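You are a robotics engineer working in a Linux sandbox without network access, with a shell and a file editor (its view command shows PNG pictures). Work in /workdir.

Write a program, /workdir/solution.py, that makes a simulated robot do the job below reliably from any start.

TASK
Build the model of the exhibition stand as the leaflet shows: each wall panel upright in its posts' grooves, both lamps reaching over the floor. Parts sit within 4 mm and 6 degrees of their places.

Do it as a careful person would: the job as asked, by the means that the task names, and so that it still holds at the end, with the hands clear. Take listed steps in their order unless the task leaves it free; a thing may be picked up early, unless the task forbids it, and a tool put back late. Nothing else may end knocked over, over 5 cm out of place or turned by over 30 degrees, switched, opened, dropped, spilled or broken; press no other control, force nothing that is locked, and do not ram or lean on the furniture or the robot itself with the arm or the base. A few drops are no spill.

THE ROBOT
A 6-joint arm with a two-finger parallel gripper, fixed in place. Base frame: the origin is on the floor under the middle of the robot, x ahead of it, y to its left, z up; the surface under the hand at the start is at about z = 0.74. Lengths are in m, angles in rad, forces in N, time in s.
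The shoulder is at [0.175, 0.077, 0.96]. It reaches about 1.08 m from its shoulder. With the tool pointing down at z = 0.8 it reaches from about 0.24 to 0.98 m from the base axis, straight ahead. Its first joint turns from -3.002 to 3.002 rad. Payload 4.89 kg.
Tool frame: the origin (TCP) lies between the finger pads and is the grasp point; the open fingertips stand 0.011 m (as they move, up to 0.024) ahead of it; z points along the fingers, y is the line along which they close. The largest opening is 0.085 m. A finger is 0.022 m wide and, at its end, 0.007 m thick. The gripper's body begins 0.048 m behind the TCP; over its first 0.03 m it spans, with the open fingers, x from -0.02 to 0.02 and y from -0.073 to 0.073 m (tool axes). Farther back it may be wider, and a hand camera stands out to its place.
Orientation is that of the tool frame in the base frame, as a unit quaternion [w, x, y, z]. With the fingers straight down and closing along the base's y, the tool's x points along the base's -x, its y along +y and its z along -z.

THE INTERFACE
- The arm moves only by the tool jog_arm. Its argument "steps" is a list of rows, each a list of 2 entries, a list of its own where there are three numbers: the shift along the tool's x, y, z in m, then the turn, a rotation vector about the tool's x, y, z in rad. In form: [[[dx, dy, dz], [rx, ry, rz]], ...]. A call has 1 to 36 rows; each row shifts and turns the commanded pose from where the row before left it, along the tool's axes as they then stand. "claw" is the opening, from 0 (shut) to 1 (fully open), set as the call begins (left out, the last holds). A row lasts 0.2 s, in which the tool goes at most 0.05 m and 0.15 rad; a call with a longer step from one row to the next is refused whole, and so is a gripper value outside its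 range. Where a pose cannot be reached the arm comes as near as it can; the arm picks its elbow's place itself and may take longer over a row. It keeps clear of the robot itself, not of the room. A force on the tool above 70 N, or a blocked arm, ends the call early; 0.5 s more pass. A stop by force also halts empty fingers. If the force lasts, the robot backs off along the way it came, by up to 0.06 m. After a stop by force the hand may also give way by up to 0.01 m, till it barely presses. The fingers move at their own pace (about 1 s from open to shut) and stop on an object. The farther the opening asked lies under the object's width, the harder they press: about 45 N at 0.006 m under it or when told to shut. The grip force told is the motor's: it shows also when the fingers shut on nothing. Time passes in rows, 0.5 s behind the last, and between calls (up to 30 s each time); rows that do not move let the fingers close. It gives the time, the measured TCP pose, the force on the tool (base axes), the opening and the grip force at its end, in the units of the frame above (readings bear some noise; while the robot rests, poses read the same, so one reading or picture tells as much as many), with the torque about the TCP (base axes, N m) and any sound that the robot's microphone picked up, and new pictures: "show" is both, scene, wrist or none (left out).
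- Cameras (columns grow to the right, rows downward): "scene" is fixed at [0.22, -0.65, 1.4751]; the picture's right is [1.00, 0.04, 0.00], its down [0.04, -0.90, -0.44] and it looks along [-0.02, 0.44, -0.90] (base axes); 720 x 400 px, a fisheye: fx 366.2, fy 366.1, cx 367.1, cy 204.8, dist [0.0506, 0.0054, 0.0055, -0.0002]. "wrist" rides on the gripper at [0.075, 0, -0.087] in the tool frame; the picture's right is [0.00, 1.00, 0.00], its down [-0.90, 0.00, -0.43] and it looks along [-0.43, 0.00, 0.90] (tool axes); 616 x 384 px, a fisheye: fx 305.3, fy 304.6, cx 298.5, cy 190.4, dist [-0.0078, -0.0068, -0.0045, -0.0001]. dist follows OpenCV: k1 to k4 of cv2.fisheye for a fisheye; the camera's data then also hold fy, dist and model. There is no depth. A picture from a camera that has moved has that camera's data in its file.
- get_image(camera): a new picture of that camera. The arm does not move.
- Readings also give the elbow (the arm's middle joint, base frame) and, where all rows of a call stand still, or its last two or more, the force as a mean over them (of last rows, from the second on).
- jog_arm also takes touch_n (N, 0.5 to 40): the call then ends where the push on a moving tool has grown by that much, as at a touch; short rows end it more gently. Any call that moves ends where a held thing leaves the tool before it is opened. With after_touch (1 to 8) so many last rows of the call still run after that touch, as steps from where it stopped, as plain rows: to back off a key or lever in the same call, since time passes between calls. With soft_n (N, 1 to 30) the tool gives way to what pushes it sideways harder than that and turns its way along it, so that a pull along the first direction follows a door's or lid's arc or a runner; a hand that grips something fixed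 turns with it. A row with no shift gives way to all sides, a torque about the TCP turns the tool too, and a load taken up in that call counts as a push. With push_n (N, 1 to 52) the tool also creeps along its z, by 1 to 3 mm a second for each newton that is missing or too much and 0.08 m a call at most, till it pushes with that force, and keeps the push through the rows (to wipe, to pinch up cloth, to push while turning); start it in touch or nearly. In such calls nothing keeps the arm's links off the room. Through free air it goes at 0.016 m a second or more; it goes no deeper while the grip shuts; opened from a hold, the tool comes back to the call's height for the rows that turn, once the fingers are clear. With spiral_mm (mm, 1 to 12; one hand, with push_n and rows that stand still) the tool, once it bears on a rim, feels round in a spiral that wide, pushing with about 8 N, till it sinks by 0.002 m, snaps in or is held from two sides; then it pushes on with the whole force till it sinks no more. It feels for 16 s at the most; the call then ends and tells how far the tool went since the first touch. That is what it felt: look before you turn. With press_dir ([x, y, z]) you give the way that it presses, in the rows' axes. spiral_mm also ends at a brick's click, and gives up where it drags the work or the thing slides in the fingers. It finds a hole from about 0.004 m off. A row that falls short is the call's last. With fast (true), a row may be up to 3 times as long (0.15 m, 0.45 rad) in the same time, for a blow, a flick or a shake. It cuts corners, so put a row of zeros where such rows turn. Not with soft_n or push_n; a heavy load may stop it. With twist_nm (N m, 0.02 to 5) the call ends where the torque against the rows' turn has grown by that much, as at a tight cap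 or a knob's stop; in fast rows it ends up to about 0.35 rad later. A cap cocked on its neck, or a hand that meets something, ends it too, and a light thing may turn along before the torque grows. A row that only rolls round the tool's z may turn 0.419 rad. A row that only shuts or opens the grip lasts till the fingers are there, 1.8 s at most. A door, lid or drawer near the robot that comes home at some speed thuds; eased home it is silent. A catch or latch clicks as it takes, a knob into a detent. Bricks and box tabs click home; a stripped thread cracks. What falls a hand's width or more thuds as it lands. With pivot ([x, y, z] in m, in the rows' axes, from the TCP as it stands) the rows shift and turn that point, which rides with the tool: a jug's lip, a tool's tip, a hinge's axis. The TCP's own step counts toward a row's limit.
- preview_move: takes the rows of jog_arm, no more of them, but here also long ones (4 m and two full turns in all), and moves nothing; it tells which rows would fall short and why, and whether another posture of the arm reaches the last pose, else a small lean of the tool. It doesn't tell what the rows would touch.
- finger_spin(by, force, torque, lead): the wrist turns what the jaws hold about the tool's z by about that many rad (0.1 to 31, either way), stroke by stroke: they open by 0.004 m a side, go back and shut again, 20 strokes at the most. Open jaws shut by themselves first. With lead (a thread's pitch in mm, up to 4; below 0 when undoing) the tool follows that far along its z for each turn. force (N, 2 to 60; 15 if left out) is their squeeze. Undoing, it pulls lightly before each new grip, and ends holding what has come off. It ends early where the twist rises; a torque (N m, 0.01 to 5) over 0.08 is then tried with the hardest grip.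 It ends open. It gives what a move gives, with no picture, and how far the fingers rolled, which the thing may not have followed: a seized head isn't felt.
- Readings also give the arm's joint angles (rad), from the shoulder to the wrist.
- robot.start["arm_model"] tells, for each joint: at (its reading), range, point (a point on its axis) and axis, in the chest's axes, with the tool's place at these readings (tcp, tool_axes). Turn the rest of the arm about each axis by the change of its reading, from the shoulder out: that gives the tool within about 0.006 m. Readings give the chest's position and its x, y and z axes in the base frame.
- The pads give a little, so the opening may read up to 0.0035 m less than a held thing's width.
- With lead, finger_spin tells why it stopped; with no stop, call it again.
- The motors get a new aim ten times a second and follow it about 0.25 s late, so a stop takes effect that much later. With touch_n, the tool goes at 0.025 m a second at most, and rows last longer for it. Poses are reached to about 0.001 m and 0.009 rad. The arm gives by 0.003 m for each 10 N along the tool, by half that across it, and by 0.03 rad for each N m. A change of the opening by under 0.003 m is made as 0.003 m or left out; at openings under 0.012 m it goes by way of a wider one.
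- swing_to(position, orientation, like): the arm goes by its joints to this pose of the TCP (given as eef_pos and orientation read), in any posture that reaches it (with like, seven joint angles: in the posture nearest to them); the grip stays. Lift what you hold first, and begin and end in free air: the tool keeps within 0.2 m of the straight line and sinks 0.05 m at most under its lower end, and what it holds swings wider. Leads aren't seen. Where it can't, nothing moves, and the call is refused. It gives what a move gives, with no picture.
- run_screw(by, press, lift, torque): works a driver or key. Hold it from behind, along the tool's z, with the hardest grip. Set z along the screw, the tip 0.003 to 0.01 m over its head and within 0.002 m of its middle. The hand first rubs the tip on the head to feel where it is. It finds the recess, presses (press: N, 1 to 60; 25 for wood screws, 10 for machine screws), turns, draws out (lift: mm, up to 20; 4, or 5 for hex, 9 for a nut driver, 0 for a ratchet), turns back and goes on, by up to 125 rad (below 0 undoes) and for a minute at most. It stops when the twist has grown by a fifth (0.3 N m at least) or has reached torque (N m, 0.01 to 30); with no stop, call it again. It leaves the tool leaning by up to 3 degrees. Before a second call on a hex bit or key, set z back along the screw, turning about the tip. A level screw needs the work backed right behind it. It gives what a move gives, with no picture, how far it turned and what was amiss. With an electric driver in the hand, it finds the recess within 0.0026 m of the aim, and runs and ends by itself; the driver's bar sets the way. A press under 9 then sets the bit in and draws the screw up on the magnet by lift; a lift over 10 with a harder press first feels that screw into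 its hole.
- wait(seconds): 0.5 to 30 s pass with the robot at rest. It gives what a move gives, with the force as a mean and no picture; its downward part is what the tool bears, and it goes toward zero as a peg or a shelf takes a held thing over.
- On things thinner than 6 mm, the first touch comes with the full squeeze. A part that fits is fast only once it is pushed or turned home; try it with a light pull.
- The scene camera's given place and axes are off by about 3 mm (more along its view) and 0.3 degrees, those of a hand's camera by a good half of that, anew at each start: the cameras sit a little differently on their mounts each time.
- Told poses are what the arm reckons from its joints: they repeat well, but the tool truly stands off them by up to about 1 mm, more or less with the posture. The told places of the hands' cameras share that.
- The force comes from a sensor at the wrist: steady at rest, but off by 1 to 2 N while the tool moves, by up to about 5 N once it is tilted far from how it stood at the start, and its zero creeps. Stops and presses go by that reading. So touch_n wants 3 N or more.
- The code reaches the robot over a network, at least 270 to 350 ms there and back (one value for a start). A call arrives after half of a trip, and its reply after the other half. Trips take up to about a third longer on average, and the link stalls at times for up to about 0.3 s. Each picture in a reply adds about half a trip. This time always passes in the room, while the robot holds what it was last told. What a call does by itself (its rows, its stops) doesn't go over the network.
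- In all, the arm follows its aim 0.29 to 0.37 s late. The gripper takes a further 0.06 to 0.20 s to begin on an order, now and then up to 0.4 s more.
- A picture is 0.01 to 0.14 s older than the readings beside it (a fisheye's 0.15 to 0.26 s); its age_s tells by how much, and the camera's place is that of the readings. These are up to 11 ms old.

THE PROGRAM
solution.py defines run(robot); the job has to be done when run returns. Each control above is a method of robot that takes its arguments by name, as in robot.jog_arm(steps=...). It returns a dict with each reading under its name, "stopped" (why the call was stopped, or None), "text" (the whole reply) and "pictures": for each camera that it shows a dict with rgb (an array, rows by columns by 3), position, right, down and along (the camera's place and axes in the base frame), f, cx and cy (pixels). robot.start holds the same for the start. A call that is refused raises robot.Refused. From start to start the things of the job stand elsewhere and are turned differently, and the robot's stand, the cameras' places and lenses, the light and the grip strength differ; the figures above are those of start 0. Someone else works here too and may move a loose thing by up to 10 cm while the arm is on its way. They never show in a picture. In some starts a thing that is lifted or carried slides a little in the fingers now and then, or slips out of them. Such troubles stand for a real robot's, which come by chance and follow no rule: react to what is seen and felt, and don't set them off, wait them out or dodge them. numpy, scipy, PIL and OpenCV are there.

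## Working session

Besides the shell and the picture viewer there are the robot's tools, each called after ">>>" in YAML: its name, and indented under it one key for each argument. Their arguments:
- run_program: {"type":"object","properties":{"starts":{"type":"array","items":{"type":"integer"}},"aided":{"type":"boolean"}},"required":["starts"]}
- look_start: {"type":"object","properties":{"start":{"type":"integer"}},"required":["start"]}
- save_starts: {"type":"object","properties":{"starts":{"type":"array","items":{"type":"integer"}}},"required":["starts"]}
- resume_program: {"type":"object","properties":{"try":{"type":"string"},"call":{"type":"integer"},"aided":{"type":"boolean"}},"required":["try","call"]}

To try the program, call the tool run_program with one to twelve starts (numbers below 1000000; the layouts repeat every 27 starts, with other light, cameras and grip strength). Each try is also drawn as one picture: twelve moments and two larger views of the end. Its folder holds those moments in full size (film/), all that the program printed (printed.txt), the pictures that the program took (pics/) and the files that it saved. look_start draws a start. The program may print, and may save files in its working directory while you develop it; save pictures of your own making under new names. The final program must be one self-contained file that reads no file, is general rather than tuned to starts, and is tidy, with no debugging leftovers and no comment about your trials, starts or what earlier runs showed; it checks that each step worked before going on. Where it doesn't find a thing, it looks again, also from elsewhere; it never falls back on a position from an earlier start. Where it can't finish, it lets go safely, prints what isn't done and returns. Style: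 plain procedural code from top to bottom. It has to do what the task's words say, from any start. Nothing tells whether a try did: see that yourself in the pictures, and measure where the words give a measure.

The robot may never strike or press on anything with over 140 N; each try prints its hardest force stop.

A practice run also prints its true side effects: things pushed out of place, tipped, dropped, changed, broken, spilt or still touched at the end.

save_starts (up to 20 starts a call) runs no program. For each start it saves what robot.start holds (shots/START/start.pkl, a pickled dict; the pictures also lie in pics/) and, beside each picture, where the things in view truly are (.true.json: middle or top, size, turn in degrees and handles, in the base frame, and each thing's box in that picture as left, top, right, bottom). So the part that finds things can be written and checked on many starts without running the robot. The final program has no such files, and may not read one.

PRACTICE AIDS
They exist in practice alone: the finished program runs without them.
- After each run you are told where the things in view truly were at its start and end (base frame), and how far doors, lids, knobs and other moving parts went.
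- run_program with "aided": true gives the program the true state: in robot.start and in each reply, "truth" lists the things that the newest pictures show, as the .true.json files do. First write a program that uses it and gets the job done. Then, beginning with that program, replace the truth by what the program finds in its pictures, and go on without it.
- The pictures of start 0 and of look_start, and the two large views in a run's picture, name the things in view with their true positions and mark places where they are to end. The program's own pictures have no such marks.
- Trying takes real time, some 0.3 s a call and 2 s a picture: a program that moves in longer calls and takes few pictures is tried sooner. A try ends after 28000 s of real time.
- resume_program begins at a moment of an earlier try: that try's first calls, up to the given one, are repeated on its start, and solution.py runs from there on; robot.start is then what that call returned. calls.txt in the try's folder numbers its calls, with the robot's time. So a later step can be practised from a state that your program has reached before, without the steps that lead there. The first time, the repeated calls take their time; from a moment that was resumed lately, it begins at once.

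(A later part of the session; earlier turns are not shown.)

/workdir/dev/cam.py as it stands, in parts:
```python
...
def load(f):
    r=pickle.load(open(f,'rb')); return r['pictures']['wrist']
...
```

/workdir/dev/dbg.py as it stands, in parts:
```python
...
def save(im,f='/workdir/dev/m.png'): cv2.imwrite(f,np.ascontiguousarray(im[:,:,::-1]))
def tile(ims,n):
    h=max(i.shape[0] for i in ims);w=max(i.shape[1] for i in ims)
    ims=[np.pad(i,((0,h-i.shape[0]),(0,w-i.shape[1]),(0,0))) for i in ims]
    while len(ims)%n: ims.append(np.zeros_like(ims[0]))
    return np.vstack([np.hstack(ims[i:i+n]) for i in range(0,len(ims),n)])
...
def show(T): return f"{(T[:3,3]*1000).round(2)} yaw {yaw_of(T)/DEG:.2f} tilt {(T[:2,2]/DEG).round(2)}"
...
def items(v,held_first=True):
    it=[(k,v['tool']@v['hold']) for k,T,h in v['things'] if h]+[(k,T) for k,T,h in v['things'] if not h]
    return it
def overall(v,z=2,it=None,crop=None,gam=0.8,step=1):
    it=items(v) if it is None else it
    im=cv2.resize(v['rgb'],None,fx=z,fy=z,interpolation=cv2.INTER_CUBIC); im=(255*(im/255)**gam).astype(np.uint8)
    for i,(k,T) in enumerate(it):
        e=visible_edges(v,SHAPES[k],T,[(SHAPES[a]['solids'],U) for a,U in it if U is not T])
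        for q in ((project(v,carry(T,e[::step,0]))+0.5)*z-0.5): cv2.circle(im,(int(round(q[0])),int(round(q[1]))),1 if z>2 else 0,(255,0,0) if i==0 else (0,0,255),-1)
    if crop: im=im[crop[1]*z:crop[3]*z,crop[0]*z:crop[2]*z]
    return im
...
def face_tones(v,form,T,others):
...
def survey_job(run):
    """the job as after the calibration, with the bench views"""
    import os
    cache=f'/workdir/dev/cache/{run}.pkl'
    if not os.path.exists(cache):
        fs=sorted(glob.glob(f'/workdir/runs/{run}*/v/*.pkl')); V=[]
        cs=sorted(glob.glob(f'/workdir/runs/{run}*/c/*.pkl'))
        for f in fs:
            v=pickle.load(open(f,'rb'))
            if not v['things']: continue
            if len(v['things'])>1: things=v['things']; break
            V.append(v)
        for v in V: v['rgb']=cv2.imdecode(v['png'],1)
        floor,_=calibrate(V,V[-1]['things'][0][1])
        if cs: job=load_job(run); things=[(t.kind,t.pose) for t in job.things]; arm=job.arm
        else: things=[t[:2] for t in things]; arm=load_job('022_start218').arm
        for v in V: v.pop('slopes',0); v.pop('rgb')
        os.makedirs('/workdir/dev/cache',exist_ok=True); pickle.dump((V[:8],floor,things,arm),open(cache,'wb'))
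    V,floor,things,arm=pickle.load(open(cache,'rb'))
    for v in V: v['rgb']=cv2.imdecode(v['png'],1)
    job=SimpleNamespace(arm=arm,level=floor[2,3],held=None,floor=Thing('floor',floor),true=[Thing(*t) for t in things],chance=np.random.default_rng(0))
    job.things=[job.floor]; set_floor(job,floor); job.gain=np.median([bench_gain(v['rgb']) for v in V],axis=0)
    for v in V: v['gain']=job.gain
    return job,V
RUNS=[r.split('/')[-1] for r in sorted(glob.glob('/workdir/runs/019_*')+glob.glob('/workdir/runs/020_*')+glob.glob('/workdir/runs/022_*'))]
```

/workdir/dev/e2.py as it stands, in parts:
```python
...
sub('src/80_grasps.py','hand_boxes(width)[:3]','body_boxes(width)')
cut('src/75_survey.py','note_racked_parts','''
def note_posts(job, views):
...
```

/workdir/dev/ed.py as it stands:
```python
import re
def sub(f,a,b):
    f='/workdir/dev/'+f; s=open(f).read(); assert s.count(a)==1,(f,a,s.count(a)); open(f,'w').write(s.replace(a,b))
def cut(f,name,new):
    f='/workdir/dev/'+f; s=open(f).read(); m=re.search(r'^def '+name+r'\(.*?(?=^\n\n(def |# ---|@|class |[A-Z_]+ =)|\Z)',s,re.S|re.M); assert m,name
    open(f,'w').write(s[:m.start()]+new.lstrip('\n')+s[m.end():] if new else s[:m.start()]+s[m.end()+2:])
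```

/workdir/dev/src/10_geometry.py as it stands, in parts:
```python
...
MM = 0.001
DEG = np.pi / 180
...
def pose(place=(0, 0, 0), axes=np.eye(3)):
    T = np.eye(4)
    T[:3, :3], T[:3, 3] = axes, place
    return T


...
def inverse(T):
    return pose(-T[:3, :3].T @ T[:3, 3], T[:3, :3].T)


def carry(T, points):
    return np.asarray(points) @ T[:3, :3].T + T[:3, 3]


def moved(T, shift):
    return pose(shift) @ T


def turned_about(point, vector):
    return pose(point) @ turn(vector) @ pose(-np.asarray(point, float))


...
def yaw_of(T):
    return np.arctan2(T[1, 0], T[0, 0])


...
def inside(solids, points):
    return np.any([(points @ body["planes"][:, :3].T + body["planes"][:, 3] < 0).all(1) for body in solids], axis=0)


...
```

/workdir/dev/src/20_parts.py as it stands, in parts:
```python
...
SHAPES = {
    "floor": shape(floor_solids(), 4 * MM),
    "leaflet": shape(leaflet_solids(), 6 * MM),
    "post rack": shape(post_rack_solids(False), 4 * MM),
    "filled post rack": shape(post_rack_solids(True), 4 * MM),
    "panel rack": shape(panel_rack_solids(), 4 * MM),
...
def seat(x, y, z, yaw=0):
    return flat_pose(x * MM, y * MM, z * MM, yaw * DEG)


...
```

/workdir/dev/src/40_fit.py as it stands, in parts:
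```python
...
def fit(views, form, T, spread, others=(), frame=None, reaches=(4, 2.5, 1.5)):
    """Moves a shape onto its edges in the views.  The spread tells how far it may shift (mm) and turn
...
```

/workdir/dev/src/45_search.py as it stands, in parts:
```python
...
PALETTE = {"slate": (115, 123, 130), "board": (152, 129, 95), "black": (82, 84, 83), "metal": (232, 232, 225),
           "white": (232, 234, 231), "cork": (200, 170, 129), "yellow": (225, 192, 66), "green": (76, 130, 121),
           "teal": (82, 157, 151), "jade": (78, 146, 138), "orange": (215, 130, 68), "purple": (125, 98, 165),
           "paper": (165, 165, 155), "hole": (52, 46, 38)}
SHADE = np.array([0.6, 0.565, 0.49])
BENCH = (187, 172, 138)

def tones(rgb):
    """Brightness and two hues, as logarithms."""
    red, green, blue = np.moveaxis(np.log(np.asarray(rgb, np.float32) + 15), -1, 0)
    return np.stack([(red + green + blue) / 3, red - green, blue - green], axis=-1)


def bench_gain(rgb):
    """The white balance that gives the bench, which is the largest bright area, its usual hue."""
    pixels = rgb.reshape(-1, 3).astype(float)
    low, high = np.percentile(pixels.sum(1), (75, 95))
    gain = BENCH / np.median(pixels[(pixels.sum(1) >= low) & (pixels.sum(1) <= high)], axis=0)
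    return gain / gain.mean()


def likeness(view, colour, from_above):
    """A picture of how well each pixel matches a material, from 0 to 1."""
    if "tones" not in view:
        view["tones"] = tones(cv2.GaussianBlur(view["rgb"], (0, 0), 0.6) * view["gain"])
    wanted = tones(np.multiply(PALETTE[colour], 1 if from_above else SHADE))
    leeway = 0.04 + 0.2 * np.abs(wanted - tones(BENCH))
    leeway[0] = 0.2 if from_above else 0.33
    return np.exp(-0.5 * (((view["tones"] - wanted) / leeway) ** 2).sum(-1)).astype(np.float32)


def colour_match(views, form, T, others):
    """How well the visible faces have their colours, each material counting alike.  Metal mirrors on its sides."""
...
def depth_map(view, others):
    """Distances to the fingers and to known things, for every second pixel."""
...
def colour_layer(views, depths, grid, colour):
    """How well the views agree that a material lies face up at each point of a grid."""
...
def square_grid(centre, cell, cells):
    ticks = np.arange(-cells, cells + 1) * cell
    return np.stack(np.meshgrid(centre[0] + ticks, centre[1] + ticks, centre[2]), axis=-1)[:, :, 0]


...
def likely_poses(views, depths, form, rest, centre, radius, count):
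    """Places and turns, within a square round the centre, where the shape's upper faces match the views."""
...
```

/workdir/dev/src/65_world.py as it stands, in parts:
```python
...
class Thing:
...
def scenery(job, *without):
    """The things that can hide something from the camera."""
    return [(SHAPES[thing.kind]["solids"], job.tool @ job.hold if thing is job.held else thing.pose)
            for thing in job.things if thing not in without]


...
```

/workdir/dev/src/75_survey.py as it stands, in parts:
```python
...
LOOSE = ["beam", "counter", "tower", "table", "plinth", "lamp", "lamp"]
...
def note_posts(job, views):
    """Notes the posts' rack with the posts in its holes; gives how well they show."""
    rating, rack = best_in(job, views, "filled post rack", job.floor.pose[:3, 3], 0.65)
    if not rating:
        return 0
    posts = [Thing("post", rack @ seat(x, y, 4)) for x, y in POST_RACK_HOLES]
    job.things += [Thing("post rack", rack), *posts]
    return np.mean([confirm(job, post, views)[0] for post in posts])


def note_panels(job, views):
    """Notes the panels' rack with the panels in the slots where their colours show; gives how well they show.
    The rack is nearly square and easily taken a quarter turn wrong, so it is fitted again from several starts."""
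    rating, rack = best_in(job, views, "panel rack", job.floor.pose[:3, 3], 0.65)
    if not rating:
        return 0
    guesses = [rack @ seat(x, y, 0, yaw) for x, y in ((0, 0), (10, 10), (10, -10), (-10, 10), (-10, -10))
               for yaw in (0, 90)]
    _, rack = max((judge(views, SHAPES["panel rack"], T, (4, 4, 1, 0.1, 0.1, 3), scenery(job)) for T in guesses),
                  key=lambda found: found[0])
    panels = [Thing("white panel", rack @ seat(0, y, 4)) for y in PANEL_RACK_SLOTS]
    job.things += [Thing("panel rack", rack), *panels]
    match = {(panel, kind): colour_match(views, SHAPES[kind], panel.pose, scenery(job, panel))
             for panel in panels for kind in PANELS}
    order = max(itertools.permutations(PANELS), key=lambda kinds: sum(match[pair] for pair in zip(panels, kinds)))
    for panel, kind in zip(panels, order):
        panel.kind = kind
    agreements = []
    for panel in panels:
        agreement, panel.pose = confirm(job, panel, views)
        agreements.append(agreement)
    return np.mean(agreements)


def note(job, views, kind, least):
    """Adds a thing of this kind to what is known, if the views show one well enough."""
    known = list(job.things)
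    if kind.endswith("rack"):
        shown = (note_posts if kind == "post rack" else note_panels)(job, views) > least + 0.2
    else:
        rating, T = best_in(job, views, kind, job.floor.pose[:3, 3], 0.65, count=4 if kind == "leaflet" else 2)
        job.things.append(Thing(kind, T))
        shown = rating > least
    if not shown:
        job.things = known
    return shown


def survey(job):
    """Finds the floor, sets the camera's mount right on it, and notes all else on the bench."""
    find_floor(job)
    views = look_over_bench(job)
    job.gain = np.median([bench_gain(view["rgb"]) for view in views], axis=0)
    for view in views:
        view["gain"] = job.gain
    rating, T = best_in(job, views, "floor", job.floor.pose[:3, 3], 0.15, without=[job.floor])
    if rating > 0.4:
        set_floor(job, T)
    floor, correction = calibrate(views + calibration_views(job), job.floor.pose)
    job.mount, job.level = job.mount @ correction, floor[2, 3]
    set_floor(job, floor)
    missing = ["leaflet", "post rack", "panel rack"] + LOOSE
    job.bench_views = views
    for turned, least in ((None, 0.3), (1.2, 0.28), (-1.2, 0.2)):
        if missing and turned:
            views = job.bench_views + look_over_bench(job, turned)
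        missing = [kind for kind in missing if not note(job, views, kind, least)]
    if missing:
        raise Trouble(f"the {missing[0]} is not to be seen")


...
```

```bash
cd /workdir/dev; cat > e3.py <<'EOF'
from ed import *
cut('src/45_search.py','bench_gain','''
def bench_gain(rgb):
    """The gains that give the bench, which is the largest bright area, its usual colour."""
    pixels = rgb.reshape(-1, 3).astype(float)
    low, high = np.percentile(pixels.sum(1), (75, 95))
    return BENCH / np.median(pixels[(pixels.sum(1) >= low) & (pixels.sum(1) <= high)] + 1e-6, axis=0)
''')
sub('src/45_search.py','BENCH = (187, 172, 138)','BENCH = (193, 179, 144)')
sub('src/45_search.py','"white": (232, 234, 231)','"white": (240, 241, 238)')
sub('src/45_search.py','''    wanted = tones(np.multiply(PALETTE[colour], 1 if from_above else SHADE))
''','''    wanted = tones(np.minimum(np.multiply(PALETTE[colour], 1 if from_above else SHADE), 255 * view["gain"]))
''')
EOF
python3 e3.py; cat > t34.py <<'EOF'
from dbg import *
import dbg,time
K=float(sys.argv[1]); runs=RUNS[int(sys.argv[2])::int(sys.argv[3])]
last=[]
_b=dbg.best_in
def b(*a,**k):
    r=_b(*a,**k); last.append(r[0]); return r
dbg.best_in=b
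for run in runs:
    job,V=survey_job(run); t=time.time()
    if K!=1:
        k=K*job.gain.mean()
        for v in V: v['rgb']=np.clip(v['rgb']*k,0,255).astype(np.uint8)
        job.gain=np.median([bench_gain(v['rgb']) for v in V],axis=0)
        for v in V: v['gain']=job.gain
    o=[]
    for kind in ["leaflet", "post rack", "panel rack"] + LOOSE:
        ok=note(job,V,kind,.3); s=f'{kind[:5]} {last[-1]:.2f}'
        if ok:
            T=[t_ for t_ in job.things if t_.kind==kind][-1].pose; d=[np.linalg.norm((T-u.pose)[:2,3]) for u in job.true if u.kind==kind]
            if not d or min(d)>.005: s+='?'
        else: s+='!!'
        o.append(s)
    print(run[-3:],*o,round(time.time()-t),flush=True)
    if K==1: pickle.dump(([(t_.kind,t_.pose) for t_ in job.things],job.arm,job.level,job.gain),open(f'cache/world_{int(run.split("start")[1])%27}.pkl','wb'))
EOF
export OMP_NUM_THREADS=1; (python3 t34.py 1 0 2 > /tmp/a.txt &  python3 t34.py 1 1 2 > /tmp/b.txt; wait); cat /tmp/a.txt /tmp/b.txt
```

```text
rt0 leafl 0.63 post  0.51 panel 0.22 beam 0.59 count 0.67 tower 0.65 table 0.62 plint 0.53 lamp 0.50 lamp 0.43 36
t10 leafl 0.57 post  0.55 panel 0.40 beam 0.61 count 0.69 tower 0.62 table 0.68 plint 0.55 lamp 0.52 lamp 0.52 39
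201 leafl 0.68 post  0.49 panel 0.43 beam 0.62 count 0.65 tower 0.59 table 0.57 plint 0.50 lamp 0.53 lamp 0.48 40
203 leafl 0.62 post  0.47 panel 0.23 beam 0.57 count 0.62 tower 0.53 table 0.56 plint 0.48 lamp 0.48 lamp 0.47 37
205 leafl 0.54 post  0.47 panel 0.41 beam 0.55 count 0.61 tower 0.57 table 0.55 plint 0.39 lamp 0.51 lamp 0.51 40
208 leafl 0.61 post  0.45 panel 0.33 beam 0.64 count 0.59 tower 0.51 table 0.58 plint 0.36 lamp 0.51 lamp 0.42 39
206 leafl 0.63 post  0.43 panel 0.14 beam 0.54 count 0.61 tower 0.60 table 0.51 plint 0.39 lamp 0.47 lamp 0.44 40
211 leafl 0.62? post  0.52 panel 0.49? beam 0.59 count 0.62 tower 0.60 table 0.57 plint 0.61 lamp 0.61 lamp 0.59 44
218 leafl 0.67 post  0.49 panel 0.42 beam 0.55 count 0.64 tower 0.61 table 0.60 plint 0.49 lamp 0.57 lamp 0.49 45
220 leafl 0.66 post  0.53 panel 0.41 beam 0.59 count 0.63 tower 0.59 table 0.57 plint 0.56 lamp 0.61 lamp 0.60 41
222 leafl 0.65 post  0.43 panel 0.35 beam 0.57 count 0.62 tower 0.45 table 0.54 plint 0.31 lamp 0.48 lamp 0.42 37
224 leafl 0.62 post  0.49 panel 0.22 beam 0.56 count 0.68 tower 0.61 table 0.60 plint 0.53 lamp 0.55 lamp 0.54 41
rt1 leafl 0.28!! post  0.45 panel 0.15? beam 0.54 count 0.65 tower 0.62 table 0.19!! plint 0.45 lamp 0.47 lamp 0.43 35
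200 leafl 0.56 post  0.50? panel 0.44 beam 0.63 count 0.63 tower 0.67 table 0.64 plint 0.66 lamp 0.58 lamp 0.58 40
202 leafl 0.58 post  0.49 panel 0.41 beam 0.62 count 0.67 tower 0.62 table 0.60 plint 0.52 lamp 0.62 lamp 0.54 39
204 leafl 0.64 post  0.45 panel 0.37 beam 0.55 count 0.64 tower 0.57 table 0.59 plint 0.46 lamp 0.52 lamp 0.44 38
207 leafl 0.58 post  0.51 panel 0.41 beam 0.58 count 0.68 tower 0.61 table 0.54 plint 0.60 lamp 0.59 lamp 0.56 37
209 leafl 0.58 post  0.49 panel 0.40 beam 0.67 count 0.77 tower 0.64 table 0.56 plint 0.50 lamp 0.51 lamp 0.50 39
210 leafl 0.57 post  0.47 panel 0.39 beam 0.60 count 0.70 tower 0.53 table 0.62 plint 0.46 lamp 0.57 lamp 0.47 39
212 leafl 0.59 post  0.52 panel 0.38 beam 0.61 count 0.67 tower 0.63 table 0.61 plint 0.47 lamp 0.59 lamp 0.55 41
219 leafl 0.31? post  0.45 panel 0.38 beam 0.58 count 0.55 tower 0.56 table 0.53 plint 0.45 lamp 0.49 lamp 0.43 45
221 leafl 0.60 post  0.46 panel 0.37 beam 0.57 count 0.66 tower 0.60 table 0.58 plint 0.50 lamp 0.54 lamp 0.50 43
223 leafl 0.61 post  0.48 panel 0.36 beam 0.51 count 0.65 tower 0.66 table 0.67 plint 0.56 lamp 0.61 lamp 0.51 37
225 leafl 0.57 post  0.46 panel 0.40 beam 0.56 count 0.55 tower 0.58 table 0.39? plint 0.44 lamp 0.48 lamp 0.43 40
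```

```bash
cd /workdir/dev; cat > t35.py <<'EOF'
from dbg import *
def W(n): return [Thing(*t) for t in pickle.load(open(f'cache/world_{n}.pkl','rb'))[0]]
ims=[]
for run,kind,src in (('019_start1','leaflet',None),('019_start1','table',None),('019_start1','panel rack',None),('022_start211','leaflet',None),('022_start211','leaflet',22),('022_start211','panel rack',None),('022_start211','panel rack',22),('022_start219','leaflet',3),('022_start225','table',9)):
    job,V=survey_job(run); th=job.true if src is None else W(src)
    t=[t for t in th if t.kind==kind][0]; oth=[(SHAPES[u.kind]['solids'],u.pose) for u in th if u is not t]
    T,a,n=fit(V,SHAPES[kind],t.pose,(3,3,1,.1,.1,3),oth); print(run,kind,show(T),round(a,2),n,round(colour_match(V,SHAPES[kind],T,oth),2),{k:x[1].round(2) for k,x in face_tones(V[5],SHAPES[kind],T,oth).items()})
    if kind=='leaflet':
        for i in (1,5): V[i]['things']=[]; ims.append(overall(V[i],1,[(kind,T)]))
save(cv2.resize(tile([ims[i] for i in (0,2,6,1,3,7)],3),None,fx=.75,fy=.75,interpolation=cv2.INTER_AREA))
EOF
python3 t35.py
```

```text
019_start1 leaflet [542.22 713.16 740.67] yaw -46.75 tilt [ 0.1  -0.08] 0.88 373 0.43 {np.str_('paper top'): array([-0.04,  0.03, -0.03], dtype=float32)}
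019_start1 table [808.97 201.33 739.24] yaw 91.33 tilt [-0.09 -0.04] 0.7 489 0.59 {np.str_('white side'): array([ 0.03,  0.02, -0.03], dtype=float32), np.str_('white top'): array([-0.05,  0.02, -0.03], dtype=float32)}
019_start1 panel rack [268.6  791.81 740.2 ] yaw -44.96 tilt [ 0.13 -0.06] 0.71 916 0.47 {np.str_('board side'): array([0.05, 0.03, 0.  ], dtype=float32), np.str_('board top'): array([-0.11,  0.04, -0.04], dtype=float32)}
022_start211 leaflet [118.99 632.76 737.71] yaw 134.93 tilt [-0.03  0.  ] 0.53 81 0.37 {}
022_start211 leaflet [717.76 685.15 737.2 ] yaw -36.54 tilt [0.04 0.09] 0.86 354 0.52 {np.str_('paper top'): array([ 0.05,  0.01, -0.01], dtype=float32)}
022_start211 panel rack [346.36 713.39 739.9 ] yaw 135.12 tilt [0.16 0.04] 0.59 703 0.49 {np.str_('board side'): array([ 0.54, -0.1 ,  0.14], dtype=float32), np.str_('board top'): array([-0.03,  0.01, -0.01], dtype=float32)}
022_start211 panel rack [338.54 721.28 739.36] yaw -44.79 tilt [0.17 0.11] 0.74 972 0.65 {np.str_('board side'): array([0.11, 0.01, 0.03], dtype=float32), np.str_('board top'): array([-0.01,  0.01, -0.01], dtype=float32)}
022_start219 leaflet [701.64 717.97 739.76] yaw -50.34 tilt [-0.11  0.08] 0.46 194 0.51 {np.str_('paper top'): array([ 0.03,  0.  , -0.02], dtype=float32)}
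022_start225 table [746.25 372.32 741.6 ] yaw 94.81 tilt [-0.1   0.03] 0.5 357 0.56 {np.str_('cork side'): array([ 0.06, -0.  ,  0.05], dtype=float32), np.str_('cork top'): array([ 0.01, -0.05,  0.01], dtype=float32), np.str_('white side'): array([ 0.09, -0.03,  0.07], dtype=float32), np.str_('white top'): array([-0.17, -0.04,  0.02], dtype=float32)}
```

View /workdir/dev/m.png

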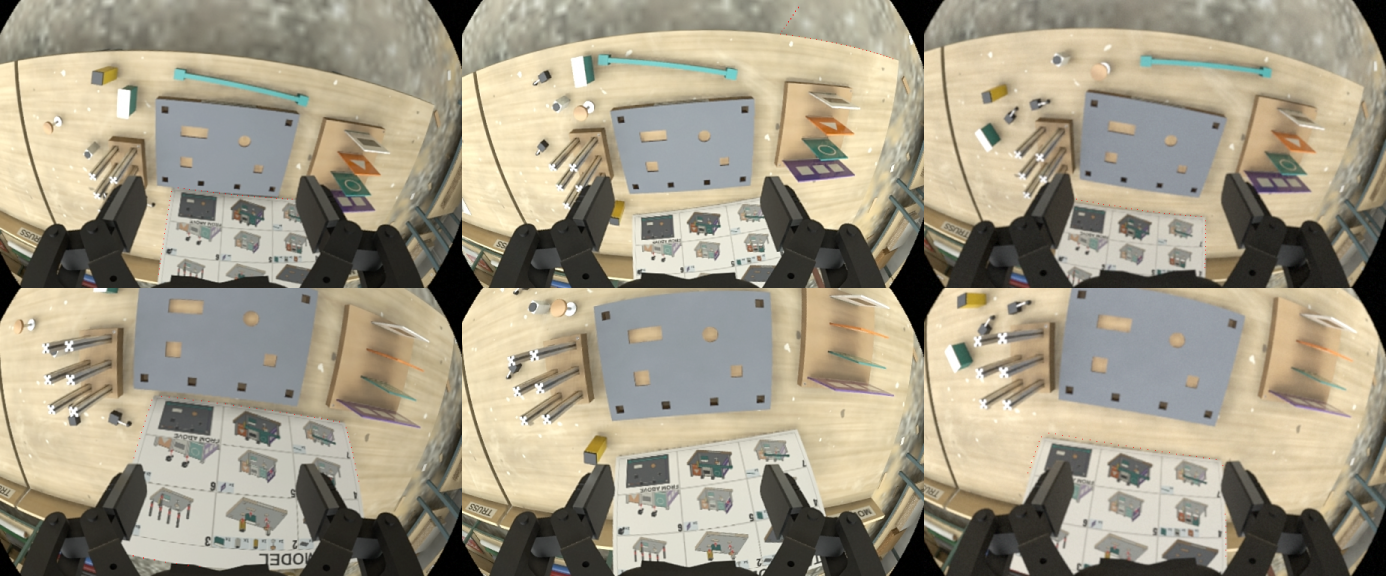

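```bash
cd /workdir/dev; cat > e4.py <<'EOF'
from ed import *
cut('src/45_search.py','judge','''
def judge(views, form, T, spread, others, reaches=(4, 2.5, 1.5)):
    """Fits a shape and rates the outcome by its edges and colours."""
    T, agreement, _ = fit(views, form, T, spread, others, None, reaches)
    return agreement * np.sqrt(colour_match(views, form, T, others)), T


def best_of(rated):
    return max(rated, key=lambda pair: pair[0], default=(0, None))
''')
cut('src/45_search.py','search','''
def search(views, form, rest, centre, radius, others, quarters):
    """The rating and the pose of the best match for a shape that rests on the level of the centre.
    Guesses are tried in their quarter turns till one is good; a weak best is fitted again from all round it."""
    def best_turned(T, shift=(0, 0, 0)):
        middle = carry(T, form["corners"].mean(0))
        return best_of(judge(views, form, moved(turned_about(middle, Z * k * np.pi / 2) @ T, shift),
                             (8, 8, 1, 0.1, 0.1, 20), others, (6, 4, 2.5, 1.5)) for k in quarters)

    depths = [depth_map(view, others) for view in views]
    guesses = [T for T in likely_poses(views, depths, form, rest, centre, radius, 40)
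               if not any(inside(solids, carry(inverse(U) @ T, [form["corners"].mean(0)])) for solids, U in others)]
    guesses[2:] = sorted(guesses[2:], key=lambda T: -colour_match(views, form, T, others))
    best = best_of(map(best_turned, guesses[:2]))
    for guess in guesses[2:2 + 24 // len(quarters)]:
        if best[0] < GOOD:
            best = best_of([best, best_turned(guess)])
    step = np.clip(np.linalg.norm(form["high"] - form["low"]) / 25, 3 * MM, 10 * MM)
    for way in (X, -X, Y, -Y, X + Y, -X - Y, X - Y, Y - X):
        if 0 < best[0] < GOOD:
            best = best_of([best, best_turned(best[1], step * way)])
    return best
''')
sub('src/45_search.py','BENCH = (193, 179, 144)\n','BENCH = (193, 179, 144)\nGOOD = 0.5\n')
cut('src/75_survey.py','best_in','''
def best_in(job, views, kind, centre, radius, rest=np.eye(4), without=()):
    """The rating and the pose of the best match for a kind of thing on the bench round a centre."""
    if not views:
        return 0, None
    quarters = {"lamp": (0, 1, 2, 3), "floor": (0, 2), "leaflet": (0, 2), "panel rack": (0, 1), "counter": (0, 1)}
    return search(views, SHAPES[kind], rest, np.r_[centre[:2], job.level], radius, scenery(job, *without),
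                  quarters.get(kind, (0,)))
''')
sub('src/75_survey.py','''    guesses = [rack @ seat(x, y, 0, yaw) for x, y in ((0, 0), (10, 10), (10, -10), (-10, 10), (-10, -10))
               for yaw in (0, 90)]
    _, rack = max((judge(views, SHAPES["panel rack"], T, (4, 4, 1, 0.1, 0.1, 3), scenery(job)) for T in guesses),
                  key=lambda found: found[0])
''','')
sub('src/75_survey.py','''gives how well they show.
    The rack is nearly square and easily taken a quarter turn wrong, so it is fitted again from several starts."""''','''gives how well they show."""''')
sub('src/75_survey.py',', 0.65, count=4 if kind == "leaflet" else 2)',', 0.65)')
sub('src/75_survey.py','shown = rating > least','shown = rating > least + 0.12 * (kind == "leaflet")')
sub('src/75_survey.py','((None, 0.3), (1.2, 0.28), (-1.2, 0.2))','((None, 0.33), (1.2, 0.29), (-1.2, 0.24))')
EOF
python3 e4.py; export OMP_NUM_THREADS=1; (timeout 570 python3 t34.py 1 1 4 > /tmp/a.txt &  timeout 570 python3 t34.py 1 2 4 > /tmp/b.txt; wait); cat /tmp/a.txt /tmp/b.txt
```

```text
rt1 leafl 0.56 post  0.45 panel 0.29? beam 0.52 count 0.65 tower 0.61 table 0.21!! plint 0.45 lamp 0.47 lamp 0.47 72
202 leafl 0.58 post  0.49 panel 0.40 beam 0.62 count 0.67 tower 0.61 table 0.60 plint 0.50 lamp 0.62 lamp 0.62 39
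207 leafl 0.58 post  0.51 panel 0.41 beam 0.57 count 0.68 tower 0.60 table 0.54 plint 0.57 lamp 0.59 lamp 0.59 31
210 leafl 0.57 post  0.47 panel 0.39 beam 0.60 count 0.70 tower 0.51 table 0.61 plint 0.44 lamp 0.57 lamp 0.47 46
219 leafl 0.63? post  0.45 panel 0.39 beam 0.58 count 0.55 tower 0.52 table 0.53 plint 0.44 lamp 0.49 lamp 0.49 57
223 leafl 0.61 post  0.48 panel 0.46 beam 0.51 count 0.65 tower 0.66 table 0.65 plint 0.56 lamp 0.61 lamp 0.61 37
t10 leafl 0.57 post  0.55 panel 0.42 beam 0.61 count 0.69 tower 0.62 table 0.68 plint 0.55 lamp 0.52 lamp 0.53 39
203 leafl 0.62 post  0.47 panel 0.37 beam 0.56 count 0.62 tower 0.53 table 0.55 plint 0.47 lamp 0.48 lamp 0.51 60
208 leafl 0.61 post  0.45 panel 0.35 beam 0.64 count 0.59 tower 0.51 table 0.55 plint 0.36 lamp 0.51 lamp 0.54 42
211 leafl 0.62? post  0.52 panel 0.47? beam 0.59 count 0.62 tower 0.60 table 0.54 plint 0.60 lamp 0.61 lamp 0.61 32
220 leafl 0.66 post  0.53 panel 0.42 beam 0.58 count 0.63 tower 0.58 table 0.56 plint 0.56 lamp 0.61 lamp 0.61 32
224 leafl 0.62 post  0.49 panel 0.40 beam 0.56 count 0.68 tower 0.60 table 0.60 plint 0.53 lamp 0.55 lamp 0.57 38
```

```bash
cd /workdir/dev; cat > t36.py <<'EOF'
from dbg import *
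ims=[]
for run in ('019_start1','022_start225','020_start202'):
    job,V=survey_job(run)
    if run.endswith('225'): job.true=[Thing(*t) for t in pickle.load(open('cache/world_9.pkl','rb'))[0]]
    for kind in ('table','panel rack'):
        t=[t for t in job.true if t.kind==kind][0]
        oth=[(SHAPES[u.kind]['solids'],u.pose) for u in job.true if u.kind in (('floor','leaflet','post','post rack') if kind!='table' else ('floor','leaflet','post','post rack','panel rack','beam','counter','tower'))]
        D=[depth_map(v,oth) for v in V]; c=np.r_[job.floor.pose[:2,3],job.level]
        G=likely_poses(V,D,SHAPES[kind],np.eye(4),c,.65,40); d=[np.linalg.norm((g-t.pose)[:2,3]) for g in G]; i=int(np.argmin(d))
        print(run,kind,len(G),i,round(d[i]*1e3),round(yaw_of(inverse(t.pose)@G[i])/DEG),'colour',round(colour_match(V,SHAPES[kind],G[i],oth),2),'judge',round(judge(V,SHAPES[kind],G[i],(8,8,1,.1,.1,20),oth,(6,4,2.5,1.5))[0],2),job.gain.round(2))
        if kind=='table':
            for col,h in (('cork',.058),('white',.007)): ims.append(cv2.cvtColor((255*colour_layer(V,D,square_grid(t.pose[:3,3]+Z*h,.001,110),col)).astype(np.uint8),cv2.COLOR_GRAY2RGB))
save(tile(ims,6))
EOF
OMP_NUM_THREADS=1 python3 t36.py
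```

```text
019_start1 table 40 30 14 -22 colour 0.33 judge 0.16 [0.92 0.9  0.88]
019_start1 panel rack 40 7 57 89 colour 0.41 judge 0.15 [0.92 0.9  0.88]
022_start225 table 40 7 4 -94 colour 0.47 judge 0.38 [0.76 0.8  0.82]
022_start225 panel rack 32 0 4 -179 colour 0.5 judge 0.38 [0.76 0.8  0.82]
020_start202 table 40 0 3 -86 colour 0.56 judge 0.6 [1.03 1.03 1.04]
020_start202 panel rack 15 0 3 1 colour 0.47 judge 0.39 [1.03 1.03 1.04]
```

View /workdir/dev/m.png

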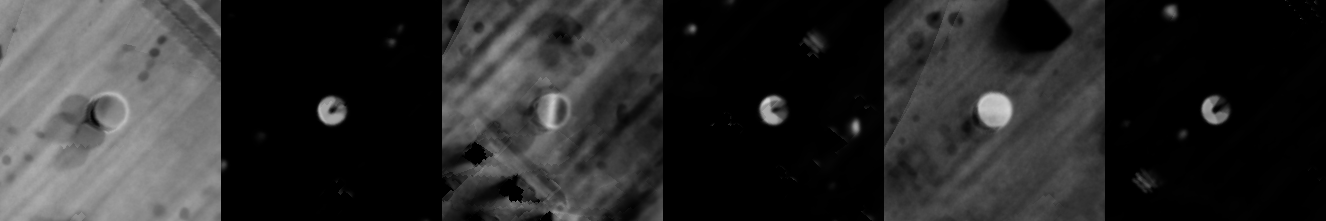

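```bash
cd /workdir/dev; wc -l src/*; cat src/10_geometry.py src/20_parts.py src/30_camera.py
```

```text
  152 src/10_geometry.py
  115 src/20_parts.py
   37 src/30_camera.py
   97 src/40_fit.py
  151 src/45_search.py
   28 src/47_calibrate.py
  144 src/50_arm.py
   94 src/60_moves.py
   48 src/65_world.py
  107 src/70_routes.py
  172 src/75_survey.py
  107 src/80_grasps.py
  249 src/85_handle.py
 1501 total
"""Builds the model of the exhibition stand in the order of its leaflet.

Every part is found in pictures of the wrist camera by fitting its shape to the
edges and colours there.  Grasps and ways are planned on a model of the arm.
A held part is measured again over its place, felt into it, let go only once it
is seated, and then looked at.  Lengths are in metres unless a name says mm.
"""
import functools
import itertools
from dataclasses import dataclass
from types import SimpleNamespace

import cv2
import numpy as np
from scipy.spatial import ConvexHull
from scipy.spatial.transform import Rotation

MM = 0.001
DEG = np.pi / 180
X, Y, Z = np.eye(3)


# ---------------------------------------------------------------- poses

def unit(v):
    return np.asarray(v, float) / np.linalg.norm(v, axis=-1, keepdims=True)


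def pose(place=(0, 0, 0), axes=np.eye(3)):
    T = np.eye(4)
    T[:3, :3], T[:3, 3] = axes, place
    return T


def turn(vector):
    return pose(axes=cv2.Rodrigues(np.array(vector, float))[0])


def turn_vector(T):
    return Rotation.from_matrix(T[:3, :3]).as_rotvec()


def inverse(T):
    return pose(-T[:3, :3].T @ T[:3, 3], T[:3, :3].T)


def carry(T, points):
    return np.asarray(points) @ T[:3, :3].T + T[:3, 3]


def moved(T, shift):
    return pose(shift) @ T


def turned_about(point, vector):
    return pose(point) @ turn(vector) @ pose(-np.asarray(point, float))


def flat_pose(x, y, z, yaw):
    return pose((x, y, z)) @ turn(Z * yaw)


def yaw_of(T):
    return np.arctan2(T[1, 0], T[0, 0])


def between(A, B, share):
    axes = A[:3, :3] @ turn(share * turn_vector(inverse(A) @ B))[:3, :3]
    return pose(A[:3, 3] + share * (B[:3, 3] - A[:3, 3]), axes)


def apart(A, B):
    """Distance and angle between two poses."""
    return np.linalg.norm(A[:3, 3] - B[:3, 3]), np.linalg.norm(turn_vector(inverse(A) @ B))


# ---------------------------------------------------------------- shapes

def solid(corners_mm, colour):
    """A convex solid: its corners, the planes of its faces and its edges."""
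    corners = np.array(corners_mm, float) * MM
    hull = ConvexHull(corners)
    planes, face = np.unique(hull.equations.round(6) + 0.0, axis=0, return_inverse=True)
    edges = []
    for a, (triangle, others) in enumerate(zip(hull.simplices, hull.neighbors)):
        for k, b in enumerate(others):
            if face[a] < face[b]:
                edges.append((*np.delete(triangle, k), face[a], face[b]))
    return {"corners": corners, "planes": planes, "edges": edges, "colour": colour,
            "triangles": list(zip(hull.simplices, face))}


def box(xs, ys, zs, colour=None):
    return solid(list(itertools.product(xs, ys, zs)), colour)


def block(width, depth, zs, colour=None, at=(0, 0)):
    return box((at[0] - width / 2, at[0] + width / 2), (at[1] - depth / 2, at[1] + depth / 2), zs, colour)


def ring(diameter, z, at=(0, 0), count=20):
    angles = np.arange(count) * 2 * np.pi / count
    return [(at[0] + diameter / 2 * np.cos(a), at[1] + diameter / 2 * np.sin(a), z) for a in angles]


def disc(diameter, zs, colour, at=(0, 0)):
    return solid(ring(diameter, zs[0], at) + ring(diameter, zs[1], at), colour)


def shape(solids, spacing=2.0 * MM, least=2):
    """Solids with points along their edges and on their faces, to compare with pictures."""
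    edge_rows, face_rows, colours = [], [], []
    chance = np.random.default_rng(0)
    for body in solids:
        corners, planes = body["corners"], body["planes"]
        for i, j, a, b in body["edges"]:
            length = np.linalg.norm(corners[j] - corners[i])
            count = int(np.clip(length / spacing, least, 14 + length / (6 * spacing))) if length > 0.3 * MM else 0
            for share in (np.arange(count) + 1) / (count + 1):
                edge_rows.append([corners[i] + share * (corners[j] - corners[i]),
                                  (corners[j] - corners[i]) / length, planes[a, :3], planes[b, :3]])
        for triangle, face in body["triangles"]:
            a, b, c = corners[triangle]
            area = np.linalg.norm(np.cross(b - a, c - a)) / 2
            for mix in chance.dirichlet((1, 1, 1), chance.poisson(area / (1.5 * spacing) ** 2)):
                face_rows.append([mix @ corners[triangle], planes[face, :3]])
                colours.append(body["colour"])
    edges, faces = np.array(edge_rows), np.array(face_rows)
    bare = ~inside(solids, faces[:, 0] + 0.01 * MM * faces[:, 1]) & np.not_equal(colours, None)
    order = chance.permutation(np.flatnonzero(bare))
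    corners = np.vstack([body["corners"] for body in solids])
    return {"solids": solids, "edges": edges, "faces": faces[order], "colours": np.array(colours)[order],
            "low": corners.min(0), "high": corners.max(0), "corners": corners}


def inside(solids, points):
    return np.any([(points @ body["planes"][:, :3].T + body["planes"][:, 3] < 0).all(1) for body in solids], axis=0)


def distances_to(solids, eye, directions, skin=0.1 * MM):
    """How far each ray from the eye goes until it meets one of the solids."""
    nearest = np.full(len(directions), np.inf)
    for body in solids:
        offset = body["corners"].mean(0) - eye
        radius = np.linalg.norm(body["corners"] - eye - offset, axis=1).max()
        aimed = np.flatnonzero((directions @ offset) ** 2 > offset @ offset - radius ** 2)
        height = body["planes"] @ np.r_[eye, 1] + skin
        slope = directions[aimed] @ body["planes"][:, :3].T + 1e-12
        enter = np.where(slope < 0, -height / slope, 0).max(1)
        leave = np.where(slope > 0, -height / slope, np.inf).min(1)
        nearest[aimed] = np.minimum(nearest[aimed], np.where((enter < leave) & (leave > 0), enter, np.inf))
    return nearest


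# ---------------------------------------------------------------- the kit
# Shapes are in mm, with the origin in the middle of the underside.

POST_HOLES = [(-138, 92), (-46, 92), (46, 92), (138, 92), (-138, -92), (138, -92)]
POST_RACK_HOLES = [(x, y) for y in (-50, 0, 50) for x in (-25, 25)]
PANEL_RACK_SLOTS = [-90, -30, 30, 90]
FLOOR_TOP = 28


def floor_solids():
    skin = (FLOOR_TOP - 0.04, FLOOR_TOP)
    mark = (FLOOR_TOP, FLOOR_TOP + 0.04)
    pockets = [block(22.6, 22.6, mark, "board", (-90, 35)), block(28.6, 28.6, mark, "board", (85, 35)),
               disc(28.4, mark, "board", (-45, -35)), block(60.6, 25.6, mark, "board", (70, -45))]
    holes = [block(16, 16, mark, "hole", at) for at in POST_HOLES]
    return [block(320, 230, (0, skin[0])), block(320, 230, skin, "slate")] + pockets + holes


def post_solids():
    levels = ((0, 7.4, 2.5), (4, 7.7, 2.2), (150, 7.7, 2.2), (154, 7.4, 2.5))
    bars = [solid([(sx * x, sy * y, z) for z, outer, inner in levels
                   for x in (inner, outer) for y in (inner, outer)], "metal")
            for sx in (-1, 1) for sy in (-1, 1)]
    return bars + [block(7.2, 7.2, (0, 154), "metal")]


def post_rack_solids(filled):
    posts = [block(15.4, 15.4, (30, 158), "metal", at) for at in POST_RACK_HOLES if filled]
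    return [block(90, 140, (0, 30), "board")] + posts


def panel_shape(width, colour):
    return shape([block(width, 3, (0, 120), colour)], least=6)


def panel_rack_solids():
    slots = [block(84, 4, (22, 22.04), None, (0, y)) for y in PANEL_RACK_SLOTS]
    return [block(200, 220, (0, 22), "board")] + slots


def lamp_solids():
    return [block(22.3, 22.3, (0, 22), "black"),
            box((-1.5, 1.5), (-32, -11.15), (18.5, 21), "metal"),
            solid(ring(11.8, 8.5, (0, -35), 12) + ring(6.8, 20.5, (0, -35), 12), "black")]


def beam_solids():
    caps = [block(22.3, 22.3, (0, 22), "teal", (x, 0)) for x in (-138, 138)]
    return caps + [block(253.7, 9.8, (0, 22), "teal")]


def leaflet_solids():
    return [solid([(x, y + back, z) for x in (-210.5, 210.5) for y, z in ((0, 4), (150, 265)) for back in (0, 1)],
                  "paper")]


SHAPES = {
    "floor": shape(floor_solids(), 4 * MM),
    "leaflet": shape(leaflet_solids(), 6 * MM),
    "post rack": shape(post_rack_solids(False), 4 * MM),
    "filled post rack": shape(post_rack_solids(True), 4 * MM),
    "panel rack": shape(panel_rack_solids(), 4 * MM),
    "table": shape([disc(28.2, (0, 7.3), "white"), disc(7.7, (7.3, 50), "white"), disc(34, (50, 58), "cork")]),
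    "tower": shape([block(27.6, 27.6, (0, 70.5), "yellow"), block(27.6, 27.6, (70.5, 76), "black")]),
    "plinth": shape([block(21.7, 21.7, (0, 48), "white"), disc(20, (48, 51), "black")]),
    "counter": shape([block(59.6, 24.4, (0, 50), "green"), block(64.4, 28.2, (50, 53), "white")]),
    "post": shape(post_solids()),
    "teal panel": panel_shape(83, "jade"),
    "white panel": panel_shape(83, "white"),
    "orange panel": panel_shape(83, "orange"),
    "purple panel": panel_shape(175, "purple"),
    "lamp": shape(lamp_solids(), 1.5 * MM),
    "beam": shape(beam_solids()),
}


def handling(widths, grips, depth, turns, end=0):
    return SimpleNamespace(widths=widths, grips=grips, depth=depth * MM, turns=turns, end=end * MM)


# A part's widths across its y and its x, where the jaws can take it so; its grips, each as the x and z
# of the point to hold and how far the fingertips pass it; how deep it goes in; in how many turns it fits;
# and for a long part, how far along its x the camera has to stand to see its end.
PANEL_GRIPS = [(0, 104, 22), (0, 86, 22), (-15, 90, 22), (15, 90, 22)]
PARTS = {
    "table": handling((34, 34), [(0, 54, 18), (0, 54, 9)], 6, 12),
    "tower": handling((27.6, 27.6), [(0, 64, 20), (0, 68, 8)], 6, 4),
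    "plinth": handling((21.7, 21.7), [(0, 38, 18), (0, 42, 8)], 6, 4),
    "counter": handling((28.2, 64.4), [(0, 51, 16), (0, 51, 9)], 6, 2),
    "post": handling((15.4, 15.4), [(0, 142, 21), (0, 130, 21), (0, 110, 21)], 22, 4),
    "teal panel": handling((3, None), PANEL_GRIPS, 132, 2, 50),
    "white panel": handling((3, None), PANEL_GRIPS, 132, 2, 50),
    "orange panel": handling((3, None), PANEL_GRIPS, 132, 2, 50),
    "purple panel": handling((3, None), [(x, z, 22) for z in (104, 88) for x in (-35, 35, 0, -62, 62)], 132, 2, 96),
    "lamp": handling((None, 22.3), [(0, 14, 9), (0, 17, 7)], 11, 1),
    "beam": handling((9.8, None), [(x, z, 9) for z in (13, 17) for x in (-60, 60, 0)], 11, 2, 127),
}


def seat(x, y, z, yaw=0):
    return flat_pose(x * MM, y * MM, z * MM, yaw * DEG)


# The leaflet's steps, with the parts' seats in the floor's frame.
STEPS = [
    [("table", seat(-45, -35, 22)), ("tower", seat(85, 35, 22)),
     ("plinth", seat(-90, 35, 22)), ("counter", seat(70, -45, 22))],
    [("post", seat(x, y, 6)) for x, y in POST_HOLES],
    [("teal panel", seat(-92, 92, 28)), ("white panel", seat(0, 92, 28)), ("orange panel", seat(92, 92, 28))],
    [("purple panel", seat(-138, 0, 28, 90))],
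    [("lamp", seat(-46, 92, 149)), ("lamp", seat(46, 92, 149))],
    [("beam", seat(0, -92, 149))],
]


# ---------------------------------------------------------------- the camera

def camera_pose(picture):
    axes = np.array([picture["right"], picture["down"], picture["along"]]).T
    return pose(picture["position"], Rotation.from_matrix(axes).as_matrix())


def to_pixels(view, local):
    """Fisheye projection of points given in the camera's axes."""
    off_axis = np.hypot(local[..., 0], local[..., 1]) + 1e-12
    angle = np.minimum(np.arctan2(off_axis, local[..., 2]), 1.45)
    bent = angle * np.polyval(view["lens"], angle * angle)
    return view["centre"] + view["focal"] * local[..., :2] * (bent / off_axis)[..., None]


def project(view, points):
    return to_pixels(view, carry(inverse(view["eye"]), points))


def rays(view, pixels):
    flat = (np.asarray(pixels, float) - view["centre"]) / view["focal"]
    bent = np.linalg.norm(flat, axis=-1) + 1e-12
    angle = bent
    for _ in range(6):
        angle = bent / np.polyval(view["lens"], np.minimum(angle, 1.45) ** 2)
    local = np.concatenate([flat * (np.sin(angle) / bent)[..., None], np.cos(angle)[..., None]], axis=-1)
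    return local @ view["eye"][:3, :3].T


def sample(image, pixels, how=cv2.INTER_LINEAR):
    """The image's values at an array of pixels; zero outside the image."""
    flat = np.reshape(pixels, (-1, 2)).astype(np.float32)
    padded = np.resize(flat, (len(flat) // 512 + 1, 512, 2))
    values = cv2.remap(image, padded, None, how).reshape(-1, *image.shape[2:])
    return values[:len(flat)].reshape(*np.shape(pixels)[:-1], *image.shape[2:])
```

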